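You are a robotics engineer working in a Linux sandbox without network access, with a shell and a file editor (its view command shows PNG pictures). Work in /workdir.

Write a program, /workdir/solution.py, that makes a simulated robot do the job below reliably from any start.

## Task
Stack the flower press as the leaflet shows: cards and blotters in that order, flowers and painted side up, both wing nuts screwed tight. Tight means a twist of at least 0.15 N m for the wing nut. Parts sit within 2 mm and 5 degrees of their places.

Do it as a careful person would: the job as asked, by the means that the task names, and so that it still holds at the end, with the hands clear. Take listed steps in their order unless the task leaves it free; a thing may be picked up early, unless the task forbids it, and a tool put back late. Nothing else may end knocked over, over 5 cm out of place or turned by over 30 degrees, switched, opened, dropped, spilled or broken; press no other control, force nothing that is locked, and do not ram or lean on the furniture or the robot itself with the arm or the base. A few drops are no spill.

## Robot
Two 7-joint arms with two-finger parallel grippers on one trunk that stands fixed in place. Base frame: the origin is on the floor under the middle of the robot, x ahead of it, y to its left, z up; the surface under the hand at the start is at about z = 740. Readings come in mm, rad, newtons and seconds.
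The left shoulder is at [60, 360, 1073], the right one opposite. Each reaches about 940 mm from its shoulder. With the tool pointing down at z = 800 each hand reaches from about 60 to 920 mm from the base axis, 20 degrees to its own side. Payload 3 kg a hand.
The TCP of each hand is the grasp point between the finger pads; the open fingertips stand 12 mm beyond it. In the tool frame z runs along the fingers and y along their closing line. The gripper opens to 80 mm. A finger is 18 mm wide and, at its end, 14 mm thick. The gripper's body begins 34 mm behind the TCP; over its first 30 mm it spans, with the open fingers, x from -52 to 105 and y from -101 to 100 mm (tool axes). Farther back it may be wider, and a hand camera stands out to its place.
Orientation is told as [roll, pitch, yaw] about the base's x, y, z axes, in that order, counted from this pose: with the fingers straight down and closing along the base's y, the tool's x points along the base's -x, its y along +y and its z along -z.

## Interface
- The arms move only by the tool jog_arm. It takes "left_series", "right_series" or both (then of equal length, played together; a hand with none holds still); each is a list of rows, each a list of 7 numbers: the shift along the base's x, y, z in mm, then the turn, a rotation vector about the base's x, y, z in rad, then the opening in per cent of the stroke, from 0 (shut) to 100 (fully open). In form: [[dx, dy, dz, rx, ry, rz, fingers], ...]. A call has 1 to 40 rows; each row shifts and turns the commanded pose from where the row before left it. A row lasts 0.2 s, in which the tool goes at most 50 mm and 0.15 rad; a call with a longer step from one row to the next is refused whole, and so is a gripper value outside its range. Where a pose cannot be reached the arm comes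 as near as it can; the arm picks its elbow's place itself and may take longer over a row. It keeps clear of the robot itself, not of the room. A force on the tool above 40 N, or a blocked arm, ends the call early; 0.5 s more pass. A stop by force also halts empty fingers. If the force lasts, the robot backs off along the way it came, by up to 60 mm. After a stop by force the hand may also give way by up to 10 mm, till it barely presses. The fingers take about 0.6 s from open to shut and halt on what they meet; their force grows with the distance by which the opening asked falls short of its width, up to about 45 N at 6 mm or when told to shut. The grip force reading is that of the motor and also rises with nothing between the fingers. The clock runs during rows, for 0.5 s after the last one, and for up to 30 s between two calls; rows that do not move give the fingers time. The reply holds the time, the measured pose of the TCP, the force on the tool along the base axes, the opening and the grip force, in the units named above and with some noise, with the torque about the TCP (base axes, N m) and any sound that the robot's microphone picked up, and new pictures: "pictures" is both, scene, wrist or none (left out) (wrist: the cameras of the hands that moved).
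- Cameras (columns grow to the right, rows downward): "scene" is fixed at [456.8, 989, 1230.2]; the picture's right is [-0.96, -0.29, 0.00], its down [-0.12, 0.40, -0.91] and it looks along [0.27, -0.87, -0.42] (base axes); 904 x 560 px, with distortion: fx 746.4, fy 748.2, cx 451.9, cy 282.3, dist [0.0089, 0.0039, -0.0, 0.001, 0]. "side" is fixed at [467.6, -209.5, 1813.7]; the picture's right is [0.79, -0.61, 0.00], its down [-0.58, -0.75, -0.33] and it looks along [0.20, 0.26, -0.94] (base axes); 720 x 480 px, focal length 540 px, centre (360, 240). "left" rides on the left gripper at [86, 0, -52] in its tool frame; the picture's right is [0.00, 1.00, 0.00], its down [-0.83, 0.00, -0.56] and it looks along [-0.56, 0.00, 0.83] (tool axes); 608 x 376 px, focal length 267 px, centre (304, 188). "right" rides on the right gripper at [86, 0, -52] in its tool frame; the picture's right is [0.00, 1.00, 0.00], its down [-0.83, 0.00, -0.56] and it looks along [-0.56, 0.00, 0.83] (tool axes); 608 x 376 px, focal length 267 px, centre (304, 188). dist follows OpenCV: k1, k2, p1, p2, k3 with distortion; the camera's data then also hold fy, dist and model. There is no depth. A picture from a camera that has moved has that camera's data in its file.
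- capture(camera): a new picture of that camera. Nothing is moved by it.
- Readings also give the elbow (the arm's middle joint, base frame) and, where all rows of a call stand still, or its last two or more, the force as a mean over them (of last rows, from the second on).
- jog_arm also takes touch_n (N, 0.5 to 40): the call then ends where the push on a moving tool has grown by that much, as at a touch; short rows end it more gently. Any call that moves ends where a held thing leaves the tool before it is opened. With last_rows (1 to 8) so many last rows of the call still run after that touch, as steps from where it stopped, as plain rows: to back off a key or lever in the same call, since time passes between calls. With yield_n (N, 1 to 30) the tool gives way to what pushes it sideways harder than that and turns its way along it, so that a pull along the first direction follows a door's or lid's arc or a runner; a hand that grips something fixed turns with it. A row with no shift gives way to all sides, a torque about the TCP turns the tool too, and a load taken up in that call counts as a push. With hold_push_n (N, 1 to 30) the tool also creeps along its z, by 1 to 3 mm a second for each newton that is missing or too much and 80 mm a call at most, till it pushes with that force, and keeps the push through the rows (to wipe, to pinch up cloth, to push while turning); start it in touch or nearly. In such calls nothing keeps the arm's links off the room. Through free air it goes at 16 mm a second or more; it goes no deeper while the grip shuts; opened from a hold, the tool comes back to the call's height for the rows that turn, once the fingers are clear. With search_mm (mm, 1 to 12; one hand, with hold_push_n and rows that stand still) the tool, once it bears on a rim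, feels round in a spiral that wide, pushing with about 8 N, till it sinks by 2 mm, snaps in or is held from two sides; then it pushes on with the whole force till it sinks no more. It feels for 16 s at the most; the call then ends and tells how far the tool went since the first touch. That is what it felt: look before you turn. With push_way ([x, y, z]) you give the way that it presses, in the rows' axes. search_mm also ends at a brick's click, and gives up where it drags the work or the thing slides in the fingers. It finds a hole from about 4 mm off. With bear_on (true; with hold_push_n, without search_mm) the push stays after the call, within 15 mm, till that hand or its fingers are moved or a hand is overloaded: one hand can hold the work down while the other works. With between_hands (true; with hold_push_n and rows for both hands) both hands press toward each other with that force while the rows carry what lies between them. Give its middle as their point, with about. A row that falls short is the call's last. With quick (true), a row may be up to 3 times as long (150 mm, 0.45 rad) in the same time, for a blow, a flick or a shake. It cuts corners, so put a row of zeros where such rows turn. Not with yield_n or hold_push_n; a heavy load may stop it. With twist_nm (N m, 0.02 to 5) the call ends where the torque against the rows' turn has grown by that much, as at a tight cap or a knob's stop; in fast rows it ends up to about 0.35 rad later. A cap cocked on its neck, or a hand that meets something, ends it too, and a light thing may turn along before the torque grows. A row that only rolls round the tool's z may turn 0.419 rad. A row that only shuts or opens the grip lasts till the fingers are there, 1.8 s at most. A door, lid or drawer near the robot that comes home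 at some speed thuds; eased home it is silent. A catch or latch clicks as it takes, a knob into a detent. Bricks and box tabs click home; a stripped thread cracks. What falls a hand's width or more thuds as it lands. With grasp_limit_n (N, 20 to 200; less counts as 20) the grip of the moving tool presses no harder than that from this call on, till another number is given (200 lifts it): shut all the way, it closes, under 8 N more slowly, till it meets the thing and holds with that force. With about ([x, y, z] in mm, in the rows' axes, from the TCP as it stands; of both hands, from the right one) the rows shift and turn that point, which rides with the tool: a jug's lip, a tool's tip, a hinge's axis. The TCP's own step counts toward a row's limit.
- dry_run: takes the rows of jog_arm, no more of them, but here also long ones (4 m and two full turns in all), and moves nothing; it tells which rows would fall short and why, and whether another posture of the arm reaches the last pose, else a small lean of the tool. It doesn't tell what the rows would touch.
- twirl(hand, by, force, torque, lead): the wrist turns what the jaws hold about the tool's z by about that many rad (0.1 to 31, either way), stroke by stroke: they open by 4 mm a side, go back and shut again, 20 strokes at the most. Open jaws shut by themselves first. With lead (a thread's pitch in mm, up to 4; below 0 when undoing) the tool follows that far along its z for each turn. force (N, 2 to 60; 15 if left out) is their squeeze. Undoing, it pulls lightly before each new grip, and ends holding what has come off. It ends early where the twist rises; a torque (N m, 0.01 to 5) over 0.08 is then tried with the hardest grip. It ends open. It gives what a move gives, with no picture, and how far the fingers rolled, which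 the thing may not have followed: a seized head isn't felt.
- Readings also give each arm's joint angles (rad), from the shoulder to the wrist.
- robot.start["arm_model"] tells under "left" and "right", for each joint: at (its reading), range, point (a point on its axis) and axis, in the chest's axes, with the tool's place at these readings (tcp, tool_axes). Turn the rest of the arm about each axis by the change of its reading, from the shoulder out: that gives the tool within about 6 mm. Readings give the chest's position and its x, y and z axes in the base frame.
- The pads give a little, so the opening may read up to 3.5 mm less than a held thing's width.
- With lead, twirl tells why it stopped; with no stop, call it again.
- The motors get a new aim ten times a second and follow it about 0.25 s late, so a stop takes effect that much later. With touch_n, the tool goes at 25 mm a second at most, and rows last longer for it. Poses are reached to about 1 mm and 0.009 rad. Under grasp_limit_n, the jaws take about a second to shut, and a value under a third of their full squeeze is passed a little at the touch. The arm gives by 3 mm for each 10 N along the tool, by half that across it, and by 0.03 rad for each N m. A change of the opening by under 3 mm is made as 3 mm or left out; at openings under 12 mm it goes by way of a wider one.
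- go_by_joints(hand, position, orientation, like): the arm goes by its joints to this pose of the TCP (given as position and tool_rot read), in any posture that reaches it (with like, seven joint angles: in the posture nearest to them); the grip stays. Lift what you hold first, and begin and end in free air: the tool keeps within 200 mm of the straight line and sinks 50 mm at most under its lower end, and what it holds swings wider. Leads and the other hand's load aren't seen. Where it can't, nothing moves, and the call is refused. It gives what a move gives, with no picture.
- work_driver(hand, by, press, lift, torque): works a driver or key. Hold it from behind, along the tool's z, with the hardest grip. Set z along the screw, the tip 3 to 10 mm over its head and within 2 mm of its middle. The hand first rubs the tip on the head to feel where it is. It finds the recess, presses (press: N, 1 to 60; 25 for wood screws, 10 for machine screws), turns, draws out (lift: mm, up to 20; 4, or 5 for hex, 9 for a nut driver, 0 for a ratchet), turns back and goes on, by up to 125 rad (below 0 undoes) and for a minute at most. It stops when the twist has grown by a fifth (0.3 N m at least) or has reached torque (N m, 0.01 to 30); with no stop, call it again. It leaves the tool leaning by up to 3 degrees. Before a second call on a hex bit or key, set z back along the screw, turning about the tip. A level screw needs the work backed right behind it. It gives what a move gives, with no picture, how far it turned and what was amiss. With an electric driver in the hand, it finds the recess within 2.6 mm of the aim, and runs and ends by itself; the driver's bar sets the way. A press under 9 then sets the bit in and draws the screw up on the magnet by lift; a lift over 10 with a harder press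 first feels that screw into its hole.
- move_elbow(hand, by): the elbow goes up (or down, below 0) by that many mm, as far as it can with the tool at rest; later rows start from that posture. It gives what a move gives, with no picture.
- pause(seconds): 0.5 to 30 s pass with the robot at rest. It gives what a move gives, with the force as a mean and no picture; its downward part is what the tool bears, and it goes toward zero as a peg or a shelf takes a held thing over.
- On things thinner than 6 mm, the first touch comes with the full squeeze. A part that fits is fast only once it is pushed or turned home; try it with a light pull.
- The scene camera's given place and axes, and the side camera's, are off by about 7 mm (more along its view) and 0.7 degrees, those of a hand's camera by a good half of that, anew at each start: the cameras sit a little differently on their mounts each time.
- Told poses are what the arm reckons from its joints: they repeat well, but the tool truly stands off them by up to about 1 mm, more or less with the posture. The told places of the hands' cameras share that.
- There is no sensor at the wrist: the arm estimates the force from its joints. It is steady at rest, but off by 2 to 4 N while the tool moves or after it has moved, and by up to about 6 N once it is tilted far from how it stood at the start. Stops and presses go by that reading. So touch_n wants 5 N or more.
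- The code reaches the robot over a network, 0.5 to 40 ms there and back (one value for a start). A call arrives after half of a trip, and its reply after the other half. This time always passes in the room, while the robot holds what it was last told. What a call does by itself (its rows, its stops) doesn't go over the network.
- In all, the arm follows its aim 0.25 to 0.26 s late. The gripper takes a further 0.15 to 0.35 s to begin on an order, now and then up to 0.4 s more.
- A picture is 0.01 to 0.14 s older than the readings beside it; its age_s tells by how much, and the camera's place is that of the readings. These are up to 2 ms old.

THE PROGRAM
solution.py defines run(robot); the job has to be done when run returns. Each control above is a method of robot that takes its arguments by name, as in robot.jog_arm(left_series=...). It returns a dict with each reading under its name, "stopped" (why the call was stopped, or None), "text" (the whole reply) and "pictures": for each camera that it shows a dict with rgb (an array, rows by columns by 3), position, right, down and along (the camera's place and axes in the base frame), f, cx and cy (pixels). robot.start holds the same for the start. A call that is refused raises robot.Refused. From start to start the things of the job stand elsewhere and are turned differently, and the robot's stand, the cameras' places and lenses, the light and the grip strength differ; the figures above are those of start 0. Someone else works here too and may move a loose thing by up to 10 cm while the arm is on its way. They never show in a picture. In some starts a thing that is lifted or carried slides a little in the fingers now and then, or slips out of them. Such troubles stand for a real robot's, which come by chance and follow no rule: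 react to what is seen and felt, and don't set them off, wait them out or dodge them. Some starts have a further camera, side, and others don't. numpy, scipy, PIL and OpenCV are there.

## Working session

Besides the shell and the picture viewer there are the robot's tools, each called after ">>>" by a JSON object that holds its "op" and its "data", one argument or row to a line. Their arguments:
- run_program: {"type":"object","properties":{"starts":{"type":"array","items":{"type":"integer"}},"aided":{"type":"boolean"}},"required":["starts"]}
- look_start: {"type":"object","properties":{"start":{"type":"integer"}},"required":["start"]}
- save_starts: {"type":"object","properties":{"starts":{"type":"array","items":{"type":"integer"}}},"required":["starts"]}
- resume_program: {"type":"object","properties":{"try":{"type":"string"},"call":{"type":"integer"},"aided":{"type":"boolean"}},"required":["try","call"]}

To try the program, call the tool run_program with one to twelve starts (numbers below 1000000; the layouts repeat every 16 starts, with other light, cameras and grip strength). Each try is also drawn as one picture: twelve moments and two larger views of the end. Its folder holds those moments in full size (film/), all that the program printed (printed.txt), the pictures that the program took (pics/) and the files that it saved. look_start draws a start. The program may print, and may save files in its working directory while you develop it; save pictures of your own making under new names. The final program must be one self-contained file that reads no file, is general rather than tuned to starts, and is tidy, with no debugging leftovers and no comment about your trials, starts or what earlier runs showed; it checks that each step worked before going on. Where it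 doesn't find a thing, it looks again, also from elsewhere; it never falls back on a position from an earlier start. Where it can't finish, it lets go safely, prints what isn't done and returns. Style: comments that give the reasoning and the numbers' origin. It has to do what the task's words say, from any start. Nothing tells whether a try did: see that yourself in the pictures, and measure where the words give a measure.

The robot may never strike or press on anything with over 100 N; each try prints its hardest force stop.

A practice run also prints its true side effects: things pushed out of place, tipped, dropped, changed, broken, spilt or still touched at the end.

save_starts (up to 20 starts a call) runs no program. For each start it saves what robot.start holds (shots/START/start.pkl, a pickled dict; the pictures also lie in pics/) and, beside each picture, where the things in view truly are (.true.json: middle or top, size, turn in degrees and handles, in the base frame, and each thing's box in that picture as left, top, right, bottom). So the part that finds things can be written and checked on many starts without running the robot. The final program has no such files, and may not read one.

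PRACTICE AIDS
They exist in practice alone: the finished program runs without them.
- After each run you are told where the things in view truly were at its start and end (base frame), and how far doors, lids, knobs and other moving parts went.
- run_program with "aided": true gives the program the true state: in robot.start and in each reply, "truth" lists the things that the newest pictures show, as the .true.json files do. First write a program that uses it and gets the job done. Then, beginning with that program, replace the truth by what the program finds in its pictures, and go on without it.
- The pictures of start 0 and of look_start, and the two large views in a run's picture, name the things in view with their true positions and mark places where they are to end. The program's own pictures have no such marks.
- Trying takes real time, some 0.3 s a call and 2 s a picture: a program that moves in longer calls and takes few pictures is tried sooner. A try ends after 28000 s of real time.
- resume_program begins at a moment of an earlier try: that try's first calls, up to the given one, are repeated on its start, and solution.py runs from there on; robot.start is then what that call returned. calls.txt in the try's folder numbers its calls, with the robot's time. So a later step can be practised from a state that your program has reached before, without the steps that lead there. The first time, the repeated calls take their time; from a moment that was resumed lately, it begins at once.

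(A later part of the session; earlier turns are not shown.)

```bash
cd /workdir && cat build.sh && wc -l src/*.py && cat src/a_head.py
```

```text
#!/bin/sh
# ./build.sh [dev]: joins the parts into solution.py
cd /workdir; cat src/a_head.py src/b_vision.py src/c_arm.py src/d_job.py src/e_nuts.py > solution.py
[ "$1" = dev ] && cat dev/tail.py >> solution.py
python3 -m py_compile solution.py && wc -l solution.py
  137 src/a_head.py
  474 src/b_vision.py
  178 src/c_arm.py
  512 src/d_job.py
  255 src/e_nuts.py
 1556 total
"""Stack the flower press as its leaflet shows and screw both wing nuts tight.

The holes clear the bolts by 0.7 mm, but the hand cameras sit several mm off
their told places.  So each hand first calibrates its camera on a sheet.  From
then on a part is found by its colour, measured by its outline just before it
is taken, measured again in the hand, and checked once it has been put down.

Units are mm, rad, N and N m.  A pose is a 4 x 4 matrix in the base frame.  A
hand's pose has its origin at the TCP, z up toward the wrist, y along the
closing line and x pointing away from the camera.  A board's pose has its
origin in the middle of the top face and x along the length; a nut's has it
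under the flange and x along the wings.
"""
from collections import namedtuple
from functools import cached_property
from itertools import chain

import cv2
import numpy as np
from scipy.optimize import least_squares
from scipy.spatial.transform import Rotation

# ------------------------------------------------------------------ the parts
# All sizes were measured on the parts.

Board = namedtuple("Board", "name colour length width thick")
BASE = Board("base", "wood", 200.0, 60.0, 12.0)
CARD = Board("card", "wood", 194.0, 54.0, 4.0)
PANSY = Board("pansy blotter", "pink", 194.0, 54.0, 3.0)
FERN = Board("fern blotter", "yellow", 194.0, 54.0, 3.0)
DAISY = Board("daisy blotter", "blue", 194.0, 54.0, 3.0)
TOP = Board("top board", "green", 200.0, 56.0, 10.0)
ORDER = (CARD, PANSY, CARD, FERN, CARD, DAISY, CARD, TOP)  # leaflet steps 2 to 9

TABLE = 740.0
RAILS = TABLE + 14.0     # the sheets lie on drying rests of this height
BOLT_X = 82.0            # bolts and holes lie this far from a board's middle
BOLT_R = 3.0
BOLT_TOP = TABLE + 57.0
HOLE_R = 3.72
NUT_HEIGHT = 20.0
# A wing's outline as (distance from the axis, height over the flange's foot).
WING = ((4.6, 4.4), (10.3, 3.5), (15.3, 10.3), (15.9, 15.8), (14.8, 18.7),
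        (13.2, 18.6), (9.5, 14.5), (7.5, 11.0))

# The leaflet is 420 mm wide and leans back by 0.675 mm for each mm of height.
# Its bottom row has three green drawings about 38 mm over the table; seen from
# the front in that plane, they lie so far back and to the left of its middle.
LEAFLET_HALF, LEAFLET_LEAN = 210.0, 0.675
DRAWINGS_HEIGHT, DRAWINGS = 38.0, ((43.0, 152.0), (33.0, -47.0), (30.0, -151.0))

# Colours as ranges of log(R/G), log(G/B) and log(G), each less the table's own
# value in the same picture, which takes out the camera's cast and exposure.
COLOURS = {
    "wood": ((0.11, 0.50), (0.20, 1.10), (-1.00, 0.05)),
    "pink": ((0.07, 0.40), (-0.30, 0.04), (-0.90, 0.40)),
    "yellow": ((-0.10, 0.12), (0.10, 0.90), (-0.30, 0.50)),
    "blue": ((-0.55, -0.09), (-0.45, -0.05), (-0.90, 0.40)),
    "green": ((-0.90, -0.17), (0.12, 1.00), (-1.80, -0.10)),
    "brass": ((0.05, 0.70), (0.80, 4.00), (-1.30, 0.20)),
    "table": ((-0.08, 0.10), (-0.10, 0.40), (-1.30, 0.40)),
}


class Mishap(Exception):
    """A step went wrong in a way that a fresh look and a new try may mend."""


class Trouble(Exception):
    """A step can't be done; the message says why."""


# ------------------------------------------------------------------- geometry

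def pose_at(x=0.0, y=0.0, z=0.0, yaw=0.0, pitch=0.0, roll=0.0):
    pose = np.eye(4)
    pose[:3, :3] = Rotation.from_euler("xyz", [roll, pitch, yaw]).as_matrix()
    pose[:3, 3] = x, y, z
    return pose


def shifted(pose, x=0.0, y=0.0, z=0.0):
    """The pose, shifted along the base frame's axes."""
    return pose_at(x, y, z) @ pose


def at_height(pose, z):
    return shifted(pose, z=z - pose[2, 3])


def level(pose, z=None):
    """The pose without its tilt, and at height z if that is given."""
    return pose_at(*pose[:2, 3], pose[2, 3] if z is None else z, yaw_of(pose))


def yaw_of(pose):
    return np.arctan2(pose[1, 0] - pose[0, 1], pose[0, 0] + pose[1, 1])


def tilt_of(pose):
    return np.arccos(np.clip(pose[2, 2], -1.0, 1.0))


def wrap(angle, period=2 * np.pi):
    return (angle + period / 2) % period - period / 2


def facing(pose, yaw):
    """Of a two-ended part's two poses, the one whose x is nearer to yaw."""
    if np.cos(yaw_of(pose) - yaw) < 0:
        return pose @ pose_at(yaw=np.pi)
    return pose


def apply(pose, points):
    return np.asarray(points, float) @ pose[:3, :3].T + pose[:3, 3]


def into(pose, points):
    """Points of the base frame, told in the pose's own axes."""
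    return (np.asarray(points, float) - pose[:3, 3]) @ pose[:3, :3]


def apart(a, b):
    """The level distance between two poses."""
    return np.linalg.norm(a[:2, 3] - b[:2, 3])


def box(xs, ys, zs):
    return np.array([(x, y, z) for x in xs for y in ys for z in zs], float)


def circle(radius, z, count=24):
    angle = np.arange(count) * 2 * np.pi / count
    return np.c_[radius * np.cos(angle), radius * np.sin(angle), np.full(count, z)]
```

```bash
cd /workdir && cat src/b_vision.py
```

```text
# ------------------------------------------------------------------- pictures

def sample(image, uv, outside=None):
    """The image's values at the places uv, an array of rows x columns x 2."""
    border = cv2.BORDER_REPLICATE if outside is None else cv2.BORDER_CONSTANT
    return cv2.remap(image, uv.astype(np.float32), None, cv2.INTER_LINEAR,
                     borderMode=border, borderValue=outside or 0)


def fill(mask, uv, value):
    """Paint the convex hull of the points uv, to a sixteenth of a pixel."""
    hull = cv2.convexHull(np.round(np.clip(uv, -2000, 4000) * 16).astype(np.int32))
    cv2.fillConvexPoly(mask, hull, value, shift=4)


class View:
    """A hand camera's picture, with the hand's pose when it was taken."""

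    def __init__(self, arm, picture):
        self.arm, self.hand, self.opening = arm, arm.pose, arm.width
        self.focal = picture["f"]
        self.centre = np.array([picture["cx"], picture["cy"]]) - 0.5  # in pixel indices
        self.rgb = cv2.GaussianBlur(picture["rgb"].astype(np.float32), (0, 0), 0.7)

    @property
    def eye(self):
        return self.hand @ self.arm.mount

    def project(self, points, eye=None):
        seen = into(self.eye if eye is None else eye, points)
        return seen[..., :2] / np.maximum(seen[..., 2:], 1.0) * self.focal + self.centre

    def unproject(self, uv, z):
        """The point at height z that is seen at uv."""
        ray = self.eye[:3, :3] @ np.r_[(np.asarray(uv) - self.centre) / self.focal, 1.0]
        return self.eye[:3, 3] + ray * (z - self.eye[2, 3]) / min(ray[2], -1e-3)

    @cached_property
    def clear(self):
        """1 where the picture shows the room, 0 on the fingers and at its rim."""
        mask = np.zeros(self.rgb.shape[:2], np.uint8)
        mask[2:-2, 2:-2] = 1
        half = self.opening / 2
        finger = np.r_[box((-12, 12), (half - 1, half + 18), (-14, 14)),
                       box((-14, 14), (half + 8, half + 32), (30,))]
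        for side in (1, -1):
            fill(mask, self.project(apply(self.hand, finger * (1, side, 1))), 0)
        return mask.astype(np.float32)

    @cached_property
    def tone(self):
        """Each pixel's log(R/G), log(G/B) and log(G), less the table's."""
        red, green, blue = np.moveaxis(np.log(self.rgb + 4), 2, 0)
        tone = np.dstack([red - green, green - blue, green])
        pixels = tone[::4, ::4][self.clear[::4, ::4] > 0]
        pixels = pixels[pixels[:, 2] > np.percentile(pixels[:, 2], 25)]
        # The table is the commonest hue near a warm white: a mean shift finds it.
        white = np.array([0.04, 0.12])
        for spread in (0.10, 0.07, 0.05, 0.04, 0.04, 0.04):
            weight = np.exp(-0.5 * ((pixels[:, :2] - white) ** 2).sum(1) / spread ** 2) + 1e-12
            white = weight @ pixels[:, :2] / weight.sum()
        bright = np.percentile(pixels[weight > 0.3 * weight.max(), 2], 75)
        return tone - np.float32([*white, bright])

    def likeness(self, colour):
        """From 0 to 1, how well each pixel has that colour."""
        low, high = np.float32(COLOURS[colour]).T
        inside = np.minimum(self.tone - low, high - self.tone) / np.float32([0.05, 0.06, 0.15])
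        return np.clip(inside.min(2) + 0.5, 0, 1)

    def edges(self, points, tangents, reach):
        """Look up to reach pixels to either side of an outline for its edge.

        Gives where the edge is seen, the outline's normal there, and whether
        an edge was seen at all.  Of two edges the nearer one is favoured.
        """
        uv = self.project(points)
        along = self.project(points + 0.1 * tangents) - uv
        along /= np.linalg.norm(along, axis=1, keepdims=True) + 1e-9
        normal = along[:, ::-1] * (1, -1)
        steps = np.arange(-reach - 1, reach + 1.01, 0.5)
        lines = uv[:, None] + normal[:, None] * steps[:, None]
        profile = sum(sample(self.rgb, lines + k * along[:, None]) for k in (-1, 0, 1)) / 3
        slope = np.linalg.norm(profile[:, 2:] - profile[:, :-2], axis=2)
        steps = steps[1:-1]
        best = (slope * np.exp(-0.5 * (steps / reach) ** 2)).argmax(1).clip(1, len(steps) - 2)
        before, peak, after = (slope[np.arange(len(uv)), best + k] for k in (-1, 0, 1))
        vertex = (before - after) / np.minimum(before - 2 * peak + after, -1e-3)
        found = uv + normal * (steps[best] + 0.25 * vertex.clip(-2, 2))[:, None]
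        return found, normal, peak > 4  # the grain alone gives slopes of 1 to 3

    def shows(self, points):
        return sample(self.clear, self.project(points)[None], outside=0.0)[0] > 0.99


class Plan:
    """A rectangle of a level plane, seen from above as rows (x) and columns (y)."""

    def __init__(self, x, y, half_x, half_y, cell):
        self.cell, self.corner = cell, np.array([x - half_x, y - half_y])
        steps = [np.arange(0, 2 * half + cell, cell) for half in (half_x, half_y)]
        self.xy = np.stack(np.meshgrid(*steps, indexing="ij"), 2) + self.corner

    def of(self, view, image, z, unseen):
        """What the image shows at height z; the value unseen where it shows nothing."""
        uv = view.project(np.dstack([self.xy, np.full(self.xy.shape[:2], z)]))
        seen = sample(view.clear, uv, outside=0.0)
        return sample(image, uv) * seen + np.float32(unseen) * (1 - seen)

    def index(self, points):
        """Column and row of points of the base frame."""
        return ((points[..., :2] - self.corner) / self.cell)[..., ::-1]

    def match(self, image, pattern, size, yaws, least):
        """Places (score, x, y, yaw), best first, where the image is like the pattern.

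        pattern(u, v) gives where the colour should be and where it shouldn't;
        the score is the colour's share in the first less that in the second.
        """
        steps = np.arange(-(size // self.cell), size // self.cell + 1) * self.cell
        x, y = np.meshgrid(steps, steps, indexing="ij")
        best, turn = np.full(image.shape, -1.0, np.float32), np.zeros(image.shape)
        for yaw in yaws:
            on, off = pattern(x * np.cos(yaw) + y * np.sin(yaw), y * np.cos(yaw) - x * np.sin(yaw))
            score = cv2.filter2D(image, -1, np.float32(on / on.sum() - off / off.sum()))
            turn[score > best] = yaw
            best = np.maximum(best, score)
        peaks = (best >= cv2.dilate(best, np.ones((21, 21)))) & (best > least)
        return sorted(((best[i, j], *self.xy[i, j], turn[i, j]) for i, j in np.argwhere(peaks)),
                      reverse=True)


def whole_table():
    """All that the hands can reach, and the leaflet behind it."""
    return Plan(700, 160, 360, 600, 3.0)


def around(pose):
    return Plan(*pose[:2, 3], 160, 160, 2.0)


# ------------------------------------------------------- finding things by colour

def spot_boards(view, board, z, plan, yaws=np.radians(np.arange(0, 180, 3))):
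    """(score, pose), best first, of rectangles of the board's size and colour.

    Only a band on either side of the rim counts, so the flowers don't.
    """
    def rim(u, v):
        out = np.maximum(abs(u) - board.length / 2, abs(v) - board.width / 2)
        return (-9 < out) & (out < -1), (2 < out) & (out < 8)

    image = plan.of(view, view.likeness(board.colour), z, unseen=0.4)
    return [(score, pose_at(x, y, z, yaw))
            for score, x, y, yaw in plan.match(image, rim, 116, yaws, least=0.4)]


def spot_leaflet(view, top_boards):
    """The middle of the leaflet's lower edge, x pointing into it; None if it isn't seen."""
    def drawings(u, v):
        out = np.min([np.hypot((u - back) / 18, (v - left) / 34) for back, left in DRAWINGS], axis=0)
        return np.exp(-out ** 2), (abs(u - 35) < 55) & (abs(v) < 205) & (out > 1.8)

    green = view.likeness("green")
    for pose in top_boards:  # as green as its drawings
        fill(green, view.project(apply(pose, box((-120, 120), (-48, 48), (0,)))), 0)
    plan, z = Plan(930, 160, 270, 600, 3.0), TABLE + DRAWINGS_HEIGHT
    # From afar the drawings' red flowers blur into their green, but stay as dark.
    dark = np.float32(np.interp(view.tone[..., 2], (-0.6, -0.25), (1, 0)))
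    image = plan.of(view, dark, z, unseen=0.0) * cv2.dilate(plan.of(view, green, z, unseen=0.0), np.ones((17, 17)))
    for _, x, y, yaw in plan.match(image, drawings, 225, np.radians(np.arange(-26, 27)), least=0.5):
        return pose_at(x, y, TABLE, yaw)
    return None


def spot_nuts(view, z=TABLE):
    """(score, pose), best first, of brass spots as big as a nut standing at height z."""
    count, labels, stats, middles = cv2.connectedComponentsWithStats(
        np.uint8(view.likeness("brass") * view.clear > 0.5))
    found = []
    for k in range(1, count):
        point = view.unproject(middles[k], z + 9)
        scale = into(view.eye, point)[2] / view.focal  # mm per pixel
        area, span = stats[k, cv2.CC_STAT_AREA] * scale ** 2, stats[k, 2:4].max() * scale
        if 90 < area < 800 and span < 60:  # a nut's outline holds 250 to 450 mm2
            found.append((view.tone[labels == k, 1].mean(), pose_at(*point[:2], z)))
    # Wood in the shade comes up to a yellowness of 1.1 or so; the nuts have 1.25 to 2.2.
    return sorted((spot for spot in found if spot[0] > 1.15), key=lambda spot: -spot[0])


# ------------------------------------------------- measuring things by outline

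# How far a guess may be off, in a part's x, y, z, yaw, pitch and roll.
LYING = np.array([4, 4, 1.0, 0.04, 0.004, 0.004])    # level, at a known height
ANYHOW = np.array([6, 6, 8.0, 0.06, 0.08, 0.04])     # after a fall
IN_HAND = np.array([4, 0.6, 3.0, 0.01, 0.06, 0.01])  # the jaws leave only x, z and pitch free


def board_outline(board):
    """The edges of a board's top face, as rows of (point, tangent) for an eye in its axes.

    A side face that shows beside an edge would bias it, so such edges are
    left out, unless the face looks narrower than slack.
    """
    half_x, half_y = board.length / 2, board.width / 2
    z = -0.7 if board.thick > 5 else 0.0  # the wooden boards' edges are eased

    def outline(eye, slack=0.0):
        rows, slant = [], eye[2] / board.thick
        for side in (1, -1):
            if eye[1] * side < half_y + 4 + slack * slant:
                rows += [(x, side * half_y, z, 1, 0, 0) for x in np.linspace(-90, 90, 30)]
            if eye[0] * side < half_x + 4 + slack * slant:
                rows += [(side * half_x, y, z, 0, 1, 0) for y in np.linspace(-22, 22, 12)]
            for x, y, _ in () if board is BASE else circle(1.0, 0.0):
                hole = np.array([side * BOLT_X, 0.0])
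                if (hole - eye[:2]) @ (x, y) < (0.15 + slack) * slant:
                    rows.append((hole[0] + HOLE_R * x, HOLE_R * y, 0, -y, x, 0))
        return np.array(rows, float)
    return outline


def bolt_outline(shaft):
    """A bolt's outline from its tip down by shaft mm, with the flat inside its chamfer."""
    def outline(eye):
        away = np.arctan2(-eye[1], -eye[0])
        rows = []
        if np.hypot(*eye[:2]) < eye[2]:  # seen from the side, the flat is too thin to tell
            rows += [(1.95 * x, 1.95 * y, 0, -y, x, 0) for x, y, _ in circle(1.0, 0.0)]
        radius = BOLT_R - 0.15  # the thread's valleys make it look that much thinner
        for angle in away + np.linspace(-1.4, 1.4, 13):
            x, y = np.cos(angle), np.sin(angle)
            rows.append((radius * x, radius * y, -1, -y, x, 0))
        for angle in (away - np.pi / 2, away + np.pi / 2):
            rows += [(radius * np.cos(angle), radius * np.sin(angle), -z, 0, 0, 1)
                     for z in np.linspace(2, shaft, 8)]
        return np.array(rows, float)
    return outline


def trace(view, outline, pose, reach):
    """The outline's points in view, where their edges are seen, and how many are in view."""
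    # A rough search takes all the edges that it can get, lest it mistake one rim of a hole for the other.
    rows = outline(into(pose, view.eye[:3, 3]), slack=max(reach - 4, 0) / 3)
    rows = rows[view.shows(apply(pose, rows[:, :3]))]
    if len(rows) < 8:
        return np.empty((0, 3)), np.empty((0, 2)), np.empty((0, 2)), 1
    found, normal, seen = view.edges(apply(pose, rows[:, :3]), rows[:, 3:] @ pose[:3, :3].T, reach)
    return rows[seen, :3], found[seen], normal[seen], len(rows)


def misfit(view, traced, pose, eye=None):
    """How many pixels each traced edge lies off the outline at this pose."""
    points, found, normal, _ = traced
    return ((view.project(apply(pose, points), eye) - found) * normal).sum(1)


def quality_of(view, outline, pose):
    """The share of the outline that has an edge within a pixel or so.

    It is over 0.8 for a true pose and mostly under 0.5 for a false one.
    """
    traced = trace(view, outline, pose, 1.5)
    return (abs(misfit(view, traced, pose)) < 1.1).sum() / traced[3]


def fit_outline(view, outline, guess, spread, reaches=(10, 6, 4, 2.5, 2)):
    """The pose near guess that puts the outline on the picture's edges, and its quality.

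    spread tells how far the guess may be off in its x, y, z, yaw, pitch and roll.
    """
    step = np.zeros(6)
    for reach in reaches:
        traced = trace(view, outline, guess @ pose_at(*step * spread), reach)
        step = least_squares(
            lambda s: np.r_[misfit(view, traced, guess @ pose_at(*s * spread)), 0.5 * s],
            step, loss="soft_l1", f_scale=max(0.4, reach / 6), max_nfev=20).x
    pose = guess @ pose_at(*step * spread)
    return pose, quality_of(view, outline, pose)


def scan(view, parts, guess, reach_x, reach_y, reach_yaw=0.0):
    """Try all level poses within reach of guess; gives the one with the sharpest outline.

    parts are (outline, its place on the thing).  Unlike a fit, this isn't
    led astray by a stronger edge close beside the true one.
    """
    rows = np.concatenate([outline(into(guess, view.eye[:3, 3]) - place) + np.r_[place, 0, 0, 0]
                           for outline, place in parts])
    moves = box(*(np.linspace(-reach, reach, 2 * round(reach / step) + 1)
                  for reach, step in ((reach_x, 0.15), (reach_y, 0.15), (reach_yaw, 0.002))))
    # The turns are small enough to be taken as shifts.
    points = rows[:, :3] + moves[:, None] * (1, 1, 0) + moves[:, None, 2:] * np.cross((0, 0, 1), rows[:, :3])
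    uv = view.project(apply(guess, points))
    along = view.project(apply(guess, points + 0.1 * rows[:, 3:])) - uv
    normal = along[..., ::-1] * (1, -1) / (np.linalg.norm(along, axis=2, keepdims=True) + 1e-9)
    slope = np.linalg.norm(sample(view.rgb, uv + normal) - sample(view.rgb, uv - normal), axis=2)
    x, y, yaw = moves[(np.sqrt(slope) * view.shows(apply(guess, rows[:, :3]))).sum(1).argmax()]
    return guess @ pose_at(x, y, yaw=yaw)


def scan_bolt(view, guess, shaft, reach_x, reach_y):
    return scan(view, [(bolt_outline(shaft), np.zeros(3))], guess, reach_x, reach_y)[:3, 3]


def redness(view, pose):
    """How red a wooden rectangle is for its yellowness: 0.08 for the base, 0.15 for a card."""
    points = apply(pose, box(np.linspace(-65, 65, 14), np.linspace(-18, 18, 7), (0,)))
    red, yellow, _ = np.median(sample(view.tone, view.project(points)[None])[0], axis=0)
    return red - yellow / 4


def has_colour(view, board, pose):
    """Whether the board's border, which is free of flowers, has its colour at this pose."""
    border = apply(pose, box(np.linspace(-90, 90, 19), (4 - board.width / 2, board.width / 2 - 4), (0,)))
    border = border[view.shows(border)]
    if board.colour == "wood" and (redness(view, pose) > 0.115) != (board is CARD):
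        return False
    return len(border) > 10 and sample(view.likeness(board.colour), view.project(border)[None]).mean() > 0.3


def starts_near(view, board, guess):
    """Rough poses from which to measure a board that is within 45 mm of guess."""
    spots = spot_boards(view, board, guess[2, 3], around(guess),
                        yaw_of(guess) + np.radians(np.arange(-16, 17, 2)))
    return [pose for _, pose in spots if apart(pose, guess) < 45][:2] + [guess]


def measure_board(view, board, guess):
    """The pose of a board that lies within 45 mm of guess, or None."""
    def fits(z, spread, reaches):
        found = [fit_outline(view, board_outline(board), start, spread, reaches)
                 for start in starts_near(view, board, at_height(guess, z))]
        return [fit for fit in found if has_colour(view, board, fit[0])]

    found = fits(guess[2, 3], LYING, (8, 5, 3, 2, 2))
    if all(quality < 0.85 for _, quality in found):  # perhaps it lies higher, lower or aslant
        for z in TABLE + np.array([5, 20, 35, 50, 62]):
            found += [(pose, quality - 0.05) for pose, quality in fits(z, ANYHOW, (24, 16, 10, 6, 4, 2.5, 2))]
    pose, quality = max(found, key=lambda fit: fit[1], default=(None, 0.0))
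    return pose if quality > 0.72 else None


def measure_held(view, board, held):
    """A board's pose in the hand, from its long edges and the hole under the camera; or None."""
    outline, best, least = board_outline(board), None, 0.72
    for x, z in ((0, 0), (0, -4), (5, -2), (-5, -2), (10, -4), (-10, -4), (0, 4)):  # it may have slid
        # The stack's edges run close beside the board's, so at first it is kept between the jaws.
        pose, _ = fit_outline(view, outline, view.hand @ held @ pose_at(x, z=z), IN_HAND * (1, 0, 1, 0, 1, 0),
                              (22, 14, 8, 4))
        pose, quality = fit_outline(view, outline, pose, IN_HAND, (3, 2, 2))
        if quality > least:
            best, least = np.linalg.inv(view.hand) @ pose, quality
        if quality > 0.92:
            break
    return best


def measure_stack(view, board, guess):
    """The pose midway between the bolts, or None if the press isn't within 45 mm of guess.

    guess is the pose of the board that should lie on top; the camera is over
    the bolt at its -x end.
    """
    top, rise = board_outline(board), BOLT_TOP - guess[2, 3]
    shaft = min(rise - 2, 25)
    parts = [(top, np.zeros(3))]
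    if rise > 40:  # the base's rim shows round the first card, and more plainly
        parts.append((board_outline(BASE), np.array([0, 0, TABLE + BASE.thick - guess[2, 3]])))
    bolt = (bolt_outline(shaft), np.array([-BOLT_X, 0, rise]))
    poses = [scan(view, parts + [bolt], scan(view, parts, start, 0, 4, 0.03), 8, 0)
             for start in starts_near(view, board, guess)]
    pose = max(poses, key=lambda pose: quality_of(view, top, pose))
    pose = scan(view, parts, pose, 0, 0.6, 0.006)
    holes = [at_height(pose, BOLT_TOP) @ pose_at(end * BOLT_X) for end in (-1, 1)]
    near, far = scan_bolt(view, holes[0], shaft, 1.2, 1.2), holes[1][:3, 3]
    # A card on its rest looks just like one on the press, but for the bolt's grey tip.
    tip = sample(view.likeness(board.colour), view.project(near + circle(1.5, 0.0))[None]).mean()
    if quality_of(view, top, pose) < 0.6 or tip > 0.5 or not has_colour(view, board, pose):
        return None
    if board is not BASE:  # seen from the side, the far bolt tells about as much as its hole
        far = (far + scan_bolt(view, holes[1], shaft, 0.0, 1.2)) / 2
    return pose_at(*near[:2], guess[2, 3], np.arctan2(*(far - near)[1::-1])) @ pose_at(BOLT_X)


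# A nut as convex pieces: flange, boss and wings.  On its side it rests on the
# flange and the boss, 109 degrees over; its pose then has the wings toward -x.
STANDING = [np.r_[circle(8.8, 0.0), circle(8.8, 2.5)], np.r_[circle(5.9, 2.0), circle(5.9, 11.0)]]
STANDING += [np.array([(side * r, y, z) for r, z in WING for y in (-1.5, 1.5)]) for side in (1, -1)]
FALLEN = [apply(pose_at(8, 0, 9.1, pitch=np.radians(-109)) @ pose_at(yaw=np.pi / 2), piece) for piece in STANDING]


def fit_nut(view, shape, guess, yaws=(0.0,)):
    """The pose near guess, turned by about one of yaws, whose silhouette covers the brass best.

    Also gives the overlap of the two over their union, about 0.8 for a true fit.
    """
    middle = apply(guess, (0, 0, 9))
    half = int(34 * view.focal / max(into(view.eye, middle)[2], 60))
    corner = np.round(view.project(middle)) - half
    window = np.dstack(np.meshgrid(*[np.arange(2 * half)] * 2)) + corner
    seen = sample(view.clear, window, outside=0.0)
    # Brass is redder than all but wood, and mostly yellower than that; where it
    # shines it is pale, but brighter than the table.
    red, yellow, bright = np.moveaxis(sample(view.tone, window), 2, 0)
    shine = np.interp(bright - max(np.percentile(bright, 75), -0.1), (0.08, 0.18), (0, 1))
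    brass = (np.maximum(np.interp(red, (0.08, 0.22, 0.8, 1.1), (0, 1, 1, 0)), shine)
             * np.interp(yellow, (0.9, 1.4), (0.8, 1)) * seen)

    def overlap(pose):
        mask = np.zeros((6 * half, 6 * half), np.uint8)  # drawn three times as fine
        for piece in shape:
            fill(mask, (view.project(apply(pose, piece)) - corner) * 3 + 1, 255)
        drawn = cv2.resize(mask, seen.shape, interpolation=cv2.INTER_AREA) / 255 * seen
        near = cv2.dilate(drawn, np.ones((half // 8 * 2 + 1,) * 2))  # within 4 mm
        return np.minimum(drawn, brass).sum() / (np.maximum(drawn, brass * near).sum() + 1e-6)

    # A drawn silhouette changes in jumps, so trial steps serve better than slopes.
    def polish(pose):
        best = overlap(pose)
        for size in (2.5, 1.2, 0.6, 0.3, 0.15):
            for _ in range(6):
                before = best
                for x, y, yaw in np.r_[np.eye(3), -np.eye(3)] * size:
                    trial = pose @ pose_at(x, y, yaw=yaw / 12)
                    score = overlap(trial)
                    if score > best:
                        pose, best = trial, score
                if best == before:
                    break
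        return pose, best

    starts = sorted((guess @ pose_at(yaw=yaw) for yaw in yaws), key=overlap)
    return max(map(polish, starts[-len(starts) // 4:]), key=lambda fit: fit[1])


def measure_nut(view, guess, shape=STANDING):
    """The pose of a nut near guess, whichever way its wings point, and the overlap."""
    return fit_nut(view, shape, guess, np.radians(np.arange(0, 180 if shape is STANDING else 360, 15)))


def calibrate(arm, views, board, poses):
    """Correct the camera's mount so that all views show the board in one place.

    poses are the board's as fitted in each view alone.  The board is known to
    lie level on the rails, which fixes the camera's height.  Says whether the
    edges and the holes then fit in every view.
    """
    outline, told = board_outline(board), arm.mount
    guess = level(poses[0], RAILS + board.thick)
    # The mount may be 4 mm and 0.01 rad off, more along its view; the board anywhere.
    spread = np.array([4, 4, 6, 0.01, 0.01, 0.01, 50, 50, 0.1, 0.5, 0.001, 0.001])
    step = np.zeros(12)

    def unpack(s):
        return told @ pose_at(*(s * spread)[:6]), guess @ pose_at(*(s * spread)[6:])

    def misfits(s):
        mount, pose = unpack(s)
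        return np.concatenate([misfit(view, traced, pose, view.hand @ mount)
                               for view, traced in zip(views, traces)] + [0.3 * s])

    for reach in (3, 10, 6, 3, 2):
        traces = [trace(view, outline, pose, reach) for view, pose in zip(views, poses)]
        step = least_squares(misfits, step, loss="soft_l1", f_scale=max(0.4, reach / 8)).x
        arm.mount, pose = unpack(step)
        poses = [pose] * len(views)

    def holes(eye, slack):
        return np.array([row for row in outline(eye, slack) if abs(row[1]) < 5 and abs(row[0]) < 90])

    return all(quality_of(view, outline, pose) > 0.8 and quality_of(view, holes, pose) > 0.6 for view in views)
```

```bash
cd /workdir && cat src/c_arm.py src/e_nuts.py
```

```text
# ------------------------------------------------------------------- the arms

TIPS = 12.0         # the fingertips stand this far below the TCP
TRAVEL_Z = 835.0    # here they pass 6 mm over a nut that sits on top of a bolt
ROW_S = 0.2
# By the arm's model, the wrist lies 207 mm behind the TCP and 88 mm off the
# tool's axis, and gets 719 mm from the shoulder at most.  Of that reach of
# 807 mm, some is kept as a bend for steadiness.
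WRIST_BACK, WRIST_OFF, REACH = 207.0, 88.0, 790.0
# The hand as boxes (lowest corner, highest corner): its body, and its camera.
HAND_BOXES = (((-45, -103, 34), (54, 103, 130)), ((-108, -40, 39), (-45, 40, 130)))


class Arm:
    """One arm with its hand and camera.  replies[-1] is the robot's latest reply."""

    def __init__(self, robot, replies, side):
        self.robot, self.replies, self.side = robot, replies, side
        self.sign = 1 if side == "left" else -1
        self.shoulder = np.array([60.0, 360.0 * self.sign, 1073.0])
        self.opening = self.width  # as last asked; 0 while gripping
        picture, eye = robot.start["pictures"][side], np.eye(4)
        axes = np.array([picture["right"], picture["down"], picture["along"]]).T
        eye[:3, :3], eye[:3, 3] = Rotation.from_matrix(axes).as_matrix(), picture["position"]
        self.mount = np.linalg.inv(self.pose) @ eye

    def read(self, name):
        return self.replies[-1][f"{self.side}_{name}"]

    @property
    def pose(self):
        return pose_at(*self.read("position"), *self.read("tool_rot")[::-1])

    @property
    def width(self):
        return self.read("grip_width")

    @property
    def force(self):
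        return np.array(self.read("contact_force"))

    # What the arm can do where.

    def bearing(self, pose):
        return np.arctan2(pose[1, 3] - self.shoulder[1], pose[0, 3] - self.shoulder[0])

    def mid_yaw(self, pose):
        """The yaw at which the wrist is in the middle of its range of 2 x 164 degrees."""
        return self.bearing(pose) - self.sign * np.pi / 4

    def handy(self, pose):
        """Of a part's two poses, the one that the wrist takes more easily."""
        return facing(pose, self.mid_yaw(pose))

    def stretch(self, pose):
        """How much of its reach the arm needs for this pose of the hand."""
        x, y, z = into(pose, self.shoulder)
        return np.hypot(np.hypot(x, y) - WRIST_OFF, z - WRIST_BACK) + WRIST_OFF

    def reaches(self, pose, spare=0.0):
        return (self.stretch(pose) + spare <= REACH
                and abs(wrap(yaw_of(pose) - self.mid_yaw(pose))) < np.radians(156))

    def pulled_in(self, pose):
        """The pose, drawn level toward the shoulder till it is within reach."""
        bearing = self.bearing(pose)
        while self.stretch(pose) > REACH:
            pose = shifted(pose, -5 * np.cos(bearing), -5 * np.sin(bearing))
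        return pose

    # Moving.

    def jog(self, rows, **options):
        """Play rows of (shift, turn) with the present opening.  Says why they stopped early."""
        series = [[*map(float, row), min(self.opening / 0.8, 100.0)] for row in rows]
        for first in range(0, len(series), 40):
            reply = self.robot.jog_arm(**{f"{self.side}_series": series[first:first + 40]}, **options)
            self.replies[:] = [reply]
            if reply["stopped"]:
                if "left the tool" in reply["stopped"]:
                    raise Mishap("it slipped out of the fingers")
                return reply["stopped"]
        return None

    def rows_to(self, target, speed, spin=0.7):
        """Straight rows from the measured pose to target, the yaw going by the wrist's middle."""
        ends = []
        for pose in (self.pose, target):
            yaw = self.mid_yaw(pose) + wrap(yaw_of(pose) - self.mid_yaw(pose))
            lean = Rotation.from_matrix(pose[:3, :3] @ pose_at(yaw=-yaw)[:3, :3]).as_rotvec()
            ends.append(np.r_[pose[:3, 3], lean, yaw])
        way = ends[1] - ends[0]
        turn = np.linalg.norm(way[3:6]) + abs(way[6])
        count = int(max(np.linalg.norm(way[:3]) / speed, turn / spin) / ROW_S) + 1
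        path = np.linspace(*ends, count + 1)
        turns = Rotation.from_rotvec(path[:, 3:6]) * Rotation.from_rotvec(path[:, 6:] * (0, 0, 1))
        return np.c_[np.diff(path[:, :3], axis=0), (turns[1:] * turns[:-1].inv()).as_rotvec()]

    def off(self, target):
        """How far the hand is from target; a turn counts as at 80 mm from the TCP."""
        error = np.linalg.inv(self.pose) @ target
        return max(np.linalg.norm(error[:3, 3]), 80 * Rotation.from_matrix(error[:3, :3]).magnitude())

    def go(self, target, speed=220.0, within=3.0):
        """Go through free air and come to rest there.

        An arm may fall short without saying so, and lands about 1 mm off
        anyway, so the readings are checked and the rest is made up.
        """
        for _ in range(4):
            stopped = self.jog(np.r_[self.rows_to(target, speed), np.zeros((1, 6))])
            if stopped:
                raise Mishap(f"the {self.side} arm was stopped: {stopped}")
            if self.off(target) < within:
                return
        if self.off(target) > 3.0:
            raise Mishap(f"the {self.side} arm can't get there")

    def roll_back(self, target):
        """Turn counter-clockwise on the spot to target's yaw; a plain roll may go twice as fast."""
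        angle = (yaw_of(target) - yaw_of(self.pose) + 1) % (2 * np.pi) - 1
        count = int(abs(angle) / 0.3) + 1
        self.jog([(0, 0, 0, 0, 0, angle / count)] * count)

    def feel(self, target, speed=12.0, force=6.0):
        """Go slowly toward target; says whether something was touched on the way."""
        return bool(self.jog(self.rows_to(target, speed), touch_n=force))

    def bear_down(self, push):
        """Press straight down on what is held.

        The arm gives at its joints, so a push comes with an outward shove of a
        third of it, enough to slide the press.  Drawing the aim back takes
        that away, by 3 N for each mm.
        """
        idle, bearing = self.force, self.bearing(self.pose)
        shove = -push / 3 * np.array([np.cos(bearing), np.sin(bearing)])
        for _ in range(4):
            self.jog([(*shove / 3 / 3, 0, 0, 0, 0)] * 3 + [(0,) * 6] * 3, hold_push_n=push)
            shove = (self.force - idle)[:2]
            if np.linalg.norm(shove) < 2.5:
                break

    def grip(self, force):
        self.opening = 0.0
        self.jog(np.zeros((3, 6)), grasp_limit_n=force)

    def open(self, opening):
        self.opening = min(opening, 80.0)
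        self.jog(np.zeros((3, 6)))

    def rise(self, z=TRAVEL_Z, speed=100.0):
        if self.pose[2, 3] < z - 3:
            self.go(at_height(self.pose, z), speed)

    def look(self):
        return View(self, self.robot.capture(camera=self.side)["pictures"][self.side])


def hand_points(pose):
    """Points on the underside of the hand's body and camera."""
    return apply(pose, np.concatenate([
        box(np.linspace(low[0], high[0], 5), np.linspace(low[1], high[1], 9), (low[2], low[2] + 30))
        for low, high in HAND_BOXES]))


def hand_gap(pose, points):
    """How far the hand's body and camera stay from the points; 0 if they meet one."""
    local = into(pose, points)
    return min(np.linalg.norm(local - local.clip(low, high), axis=1).min() for low, high in HAND_BOXES)


def finger_points(pose, opening):
    """Points under both fingertips, which are 18 mm wide and 14 mm thick."""
    across = opening / 2 + np.array([0, 7, 14])
    return apply(pose, box((-9, 0, 9), np.r_[across, -across], (-TIPS,)))


    # ---- the wing nuts

    def loose_nuts(self, spots):
        """Of brass spots, best first, those that are on the table and not part of something."""
        kept = []
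        for pose in spots:
            painted = any((abs(into(sheet, pose[:3, 3])[:2]) < (100, 30)).all() for _, sheet in self.sheets)
            if self.on_table(pose) and not painted and all(apart(pose, other) > 25 for other in kept):
                kept.append(pose)
        return kept

    def find_nut(self, end):
        """A loose nut's pose and a view of the table round it."""
        self.nuts.sort(key=lambda nut: apart(nut, self.bolt(end)))
        places = [(*nut[:2, 3], 945) for nut in self.nuts] + [(650, y, 1030) for y in (50, 300, -200)]
        for x, y, z in places:
            view = self.look_down(self.nearest_arm(pose_at(x, y)), min(x - 10, 760), y, z)
            found = []
            for floor in (TABLE, self.stack_top):  # a nut may have fallen on the top board
                for guess in self.loose_nuts(pose for _, pose in spot_nuts(view, floor)):
                    on_press = (abs(into(self.press, guess[:3, 3])[:2]) < (100, 28)).all()
                    if on_press == (floor > TABLE) and not self.is_fitted(view, guess):
                        found.append(measure_nut(view, guess))
            found = [pose for pose, overlap in found if overlap > 0.6]
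            if found:
                return min(found, key=lambda nut: apart(nut, pose_at(x, y))), view
        raise Mishap("no loose wing nut is to be seen")

    def is_fitted(self, view, spot):
        """Whether a brass spot is one of the nuts that are on their bolts already."""
        seen = view.unproject(view.project(apply(spot, (0, 0, 9))), self.stack_top + 9)
        return any(np.linalg.norm(seen[:2] - self.bolt(end)[:2, 3]) < 16 for end in self.tight)

    def nut_grasps(self, nut, arms, turns=(0,), leans=(0,)):
        """(arm, hand pose) for all grasps of the nut that are in reach and hit nothing."""
        for lean in np.radians(leans):
            for turn in np.radians(turns):
                for arm in sorted(arms, key=lambda arm: arm.stretch(nut)):
                    ahead = arm.handy(level(nut) @ pose_at(yaw=turn))
                    for hand in (ahead, ahead @ pose_at(yaw=np.pi)):
                        # A leaning hand takes the nut nearer the fingertips, which keeps those off the table.
                        hand = hand @ pose_at(10 * np.sin(lean), z=NUT_GRIP + 2 * abs(lean), pitch=lean)
                        if arm.reaches(hand, spare=-12 * abs(lean)) and self.hand_fits(hand):
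                            yield arm, hand

    def room_round(self, nut, views):
        return self.free_room(views, apply(nut, np.r_[circle(22, 0), circle(22, NUT_HEIGHT)]))

    def free_grasp(self, nut, view, opening, *choices):
        """The first of the nut's grasps that leaves room for the open fingers, or (None, None)."""
        room_at = self.room_round(nut, [view])
        return next(((arm, hand) for arm, hand in self.nut_grasps(nut, *choices)
                     if nut[2, 3] > TABLE or room_at(finger_points(hand, opening)) > 0), (None, None))

    def take_nut(self, arm, nut, hand, opening):
        """Look at the nut from just above the grasp, correct the grasp by that, and grip."""
        grasp = np.linalg.inv(nut) @ hand
        self.use(arm)
        arm.opening = 60.0
        self.travel(arm, at_height(hand, TRAVEL_Z))
        arm.go(shifted(hand, z=36) if self.hand_fits(shifted(hand, z=36)) else arm.pose, 120)
        seen, overlap = fit_nut(arm.look(), [nut], np.array([3, 3, 0, 0.2, 0, 0]))
        print("  take_nut %.2f %.1f" % (overlap, apart(seen, nut)))
        if overlap < 0.45 or apart(seen, nut) > 6:
            raise Mishap("the nut is not where it was")
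        hand = seen @ grasp
        arm.opening = opening
        arm.go(shifted(hand, z=18), 60, within=0.3)
        arm.feel(shifted(arm.pose, z=-18), speed=20)
        arm.grip(30)
        if not 8 < arm.width < 37:
            raise Mishap("the fingers missed the nut")

    def fetch_nut(self, nut, view, arms):
        """Shift a nut that can't be taken squarely where it is to a place where one of arms can."""
        turns, leans = (0, 15, -15, 90, 30, -30, 75, -75, 45, -45, 60, -60), (0, 8, -8, 16, 22, 28, 32, 36)
        arm, hand = self.free_grasp(nut, view, 42, self.arms, turns, leans)
        if arm is None:
            raise Mishap("there is no room to take the nut")
        # The closing pads swing wings that are a little off into line, and else pinch their tips.
        wings = yaw_of(hand if abs(np.cos(yaw_of(hand) - yaw_of(nut))) > 0.6 else nut)
        room_at = self.room_round(nut, [view, self.look_down(arm, 540, (nut[1, 3] + self.press[1, 3]) / 2)])

        def fits(shift):
            place, there = pose_at(*nut[:3, 3] + shift, wings), shifted(hand, *shift)
            return (room_at(place[None, :3, 3]) > 38 and arm.reaches(there) and self.hand_fits(there)
                    and all(any(self.nut_grasps(shifted(place, x, y) @ pose_at(yaw=yaw), arms))
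                            for x, y, yaw in box((-8, 8), (-8, 8), (-0.3, 0.3))))

        steps = np.arange(-300, 301, 15.0)
        shift = next(filter(fits, sorted(box(steps, steps, (TABLE - nut[2, 3],)), key=np.linalg.norm)), None)
        if shift is None:
            raise Mishap("there is no free place for the nut")
        self.take_nut(arm, nut, hand, 42.0)
        hand = arm.pose
        # Where nothing is in the way it skims the table, so that a slip leaves it standing.
        way = np.linspace(0, shift, 20)
        skim = room_at(nut[:3, 3] + way) > 25 and all(self.hand_fits(shifted(hand, *step)) for step in way)
        high, there = hand[2, 3] + 5 if skim else TRAVEL_Z, shifted(hand, *shift)
        arm.go(at_height(hand, high), 60)
        arm.go(at_height(there, high), 80)
        arm.go(shifted(there, z=5), 60)
        arm.feel(there, speed=8)
        arm.open(NUT_OPENING)
        arm.rise()
        self.nuts = [other for other in self.nuts if apart(other, nut) > 30] + [shifted(nut, *shift)]

    def fit_wing_nut(self, end):
        arm = self.nearest_arm(self.bolt(end))
        self.measure_press(arm)
        nut = self.nut_on_bolt(arm, end) if self.lost else None
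        if nut is None:
            self.turned = 0.0
            arm = self.bring_nut(end)
            nut = self.nut_on_bolt(arm, end)
        if nut is None:
            raise Mishap("the nut has not stayed on the bolt")
        self.screw_down(arm, nut)

    def bring_nut(self, end):
        """Take a loose nut and start it on the bolt.  Gives the arm that did it."""
        bolt = self.bolt(end)
        arms = [arm for arm in self.arms if arm.stretch(bolt) < REACH - 20] or [self.nearest_arm(bolt)]
        for _ in range(3):
            nut, view = self.find_nut(end)
            arm, hand = self.free_grasp(nut, view, 24, arms)
            if arm is not None:
                break
            self.fetch_nut(nut, view, arms)
        else:
            raise Mishap("the nut can't be taken squarely")
        self.take_nut(arm, nut, hand, 24.0)
        taken, self.lost = arm.pose, True
        self.nuts = [other for other in self.nuts if apart(other, nut) > 30]
        try:
            self.start_nut(arm, end)
        except Mishap:
            if arm.opening == 0 and arm.width > 2:  # still in hand: back to where it stood
                self.travel(arm, at_height(taken, TRAVEL_Z), 150)
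                arm.go(shifted(taken, z=12), 80)
                arm.feel(taken)
                arm.open(NUT_OPENING)
            self.nuts.append(level(arm.pose, TABLE))
            raise
        return arm

    def start_nut(self, arm, end):
        """Set the nut in hand on the bolt's tip and give it its first half turn."""
        # From this yaw both wrists can turn half round; the look is across the arm, so it needs no more reach.
        over = pose_at(*self.bolt(end)[:3, 3], arm.bearing(self.bolt(end)) + np.pi / 2)
        arm.rise(speed=60)
        self.travel(arm, at_height(over, TRAVEL_Z) @ pose_at(-arm.mount[0, 3] - 22), 150)
        view = arm.look()
        top, quality = fit_outline(view, board_outline(TOP), at_height(self.press, self.stack_top), LYING)
        if quality < 0.55 or apart(top, self.press) > 6:
            raise Mishap("the press is not where it was")
        hole = level(top, BOLT_TOP) @ pose_at(end * BOLT_X)
        tip = scan_bolt(view, hole, 7, 1.0, 1.0)
        over[:3, 3] = (hole[:3, 3] + tip) / 2
        # The jaws centre the nut sideways, so it is likelier to be off along the wings.
        for x, y in ((0, 0), (1.4, 0), (-1.4, 0), (0, 1.3), (0, -1.3), (2.8, 0), (-2.8, 0),
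                     (1.4, 1.3), (1.4, -1.3), (-1.4, 1.3), (-1.4, -1.3)):
            hand = over @ pose_at(x, y, NUT_GRIP)
            arm.go(shifted(hand, z=6), 60, within=0.3)
            arm.feel(shifted(arm.pose, z=-12.5), speed=6, force=5)
            print("  nut try", x, y, "sunk %.1f" % (hand[2, 3] - arm.pose[2, 3]))
            if hand[2, 3] - arm.pose[2, 3] > 2.4:  # the bore takes the tip 4 mm deep; a miss stays on top
                break
        else:
            raise Mishap("the nut doesn't go on the bolt")
        self.turn_nut(arm, np.pi, 0.2, push=6)

    def turn_nut(self, arm, angle, step, push, **options):
        """Turn the nut clockwise, pushing down, and let it go.  Says whether it resisted."""
        if push > 10:
            arm.bear_down(push)
        count, start = int(np.ceil(angle / step)), yaw_of(arm.pose)
        stopped = arm.jog([(0, 0, 0, 0, 0, -angle / count)] * count, hold_push_n=push, **options)
        self.turned += (start - yaw_of(arm.pose) + 0.1) % (2 * np.pi) - 0.1
        print("  stroke %.2f" % (self.turned / np.pi), arm.pose[:3, 3].round(1), arm.force, (stopped or "")[:40])
        arm.open(NUT_OPENING)
        if not stopped:  # pushing has left the arm's aim too low, by 0.85 mm for each newton
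            arm.jog([(0, 0, 0.85 * push, 0, 0, 0)])
        return "torque" in (stopped or "")

    def nut_on_bolt(self, arm, end):
        """The pose of the nut on this bolt, or None."""
        bolt = self.bolt(end)
        arm.opening = 60.0
        self.travel(arm, pose_at(*bolt[:2, 3], TRAVEL_Z, arm.bearing(bolt) - np.pi / 2) @ pose_at(50))
        nut, overlap = measure_nut(arm.look(), at_height(bolt, self.nut_foot))
        print("  on bolt", into(bolt, nut[:3, 3]).round(1), "%.2f" % overlap, "turned %.1f" % (self.turned / np.pi))
        return nut if overlap > 0.5 and apart(nut, bolt) < 6 else None

    @property
    def nut_foot(self):
        """A nut catches 6 turns, of 1 mm each, over the finished stack."""
        return self.stack_top + max(6.0 - self.turned / (2 * np.pi), 0.0)

    def screw_down(self, arm, nut):
        """Run the nut down in half turns and tighten it.

        Nothing holds the press but its friction on the table, about 0.6, so near
        the seat the hand bears down with 23 N, which holds 0.8 N m, and turns
        slowly till the twist has grown by 0.27 N m.  That is the 0.15 N m asked
        for and the reading's scatter of 0.1 N m.  Short strokes follow, and
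        three more of them must end the same way.
        """
        middle, wings, stops = arm.bearing(nut), yaw_of(nut), 0
        while self.turned < 18 * np.pi:
            # The wrist turns from 90 degrees left of the bearing to 90 degrees right of it.
            ahead = (wings - middle + np.radians(70)) % np.pi - np.radians(70)
            hand = pose_at(*nut[:2, 3], self.nut_foot + NUT_GRIP, middle + ahead)
            arm.opening = NUT_OPENING
            if apart(arm.pose, hand) > 10:
                arm.go(at_height(hand, TRAVEL_Z))
            else:
                arm.roll_back(hand)
            arm.go(hand, 60, within=0.7)
            near_seat = self.turned > 8.3 * np.pi
            arm.grip(200 if near_seat else 30)
            if abs(arm.width - 11.2) > 3:
                raise Mishap("the fingers missed the nut's boss")
            angle, step = (0.5, 0.06) if stops else (min(ahead + np.pi / 2, np.pi), 0.08)
            if near_seat:
                resisted = self.turn_nut(arm, angle, step, push=23, twist_nm=0.27)
            else:
                resisted = self.turn_nut(arm, angle, 0.2, push=6)
            stops = stops + 1 if resisted else max(stops - 1, 0)
            if stops == 4:
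                arm.rise()
                return
            wings = yaw_of(arm.pose) + 0.08 * resisted  # a tight nut lags behind the soft pads
        raise Trouble("a wing nut turns without getting tight")

    def leave(self):
        """Let go of whatever is held and take both hands away from the table."""
        if self.busy is not None:
            if self.busy.opening == 0:
                self.let_go()
            self.park(self.busy)


def run(robot):
    job = Job(robot)
    try:
        job.run()
        print("The press is stacked and both wing nuts are tight.")
    except (Trouble, Mishap, robot.Refused) as why:
        left = [board.name for board in ORDER[len(job.stack) - 1:]] + ["wing nut"] * (2 - len(job.tight))
        print(f"Stopped: {why}.  Not done: {', '.join(left)}.")
    try:
        job.leave()
    except (Mishap, robot.Refused) as why:
        print(f"The hand could not be taken away: {why}.")
```

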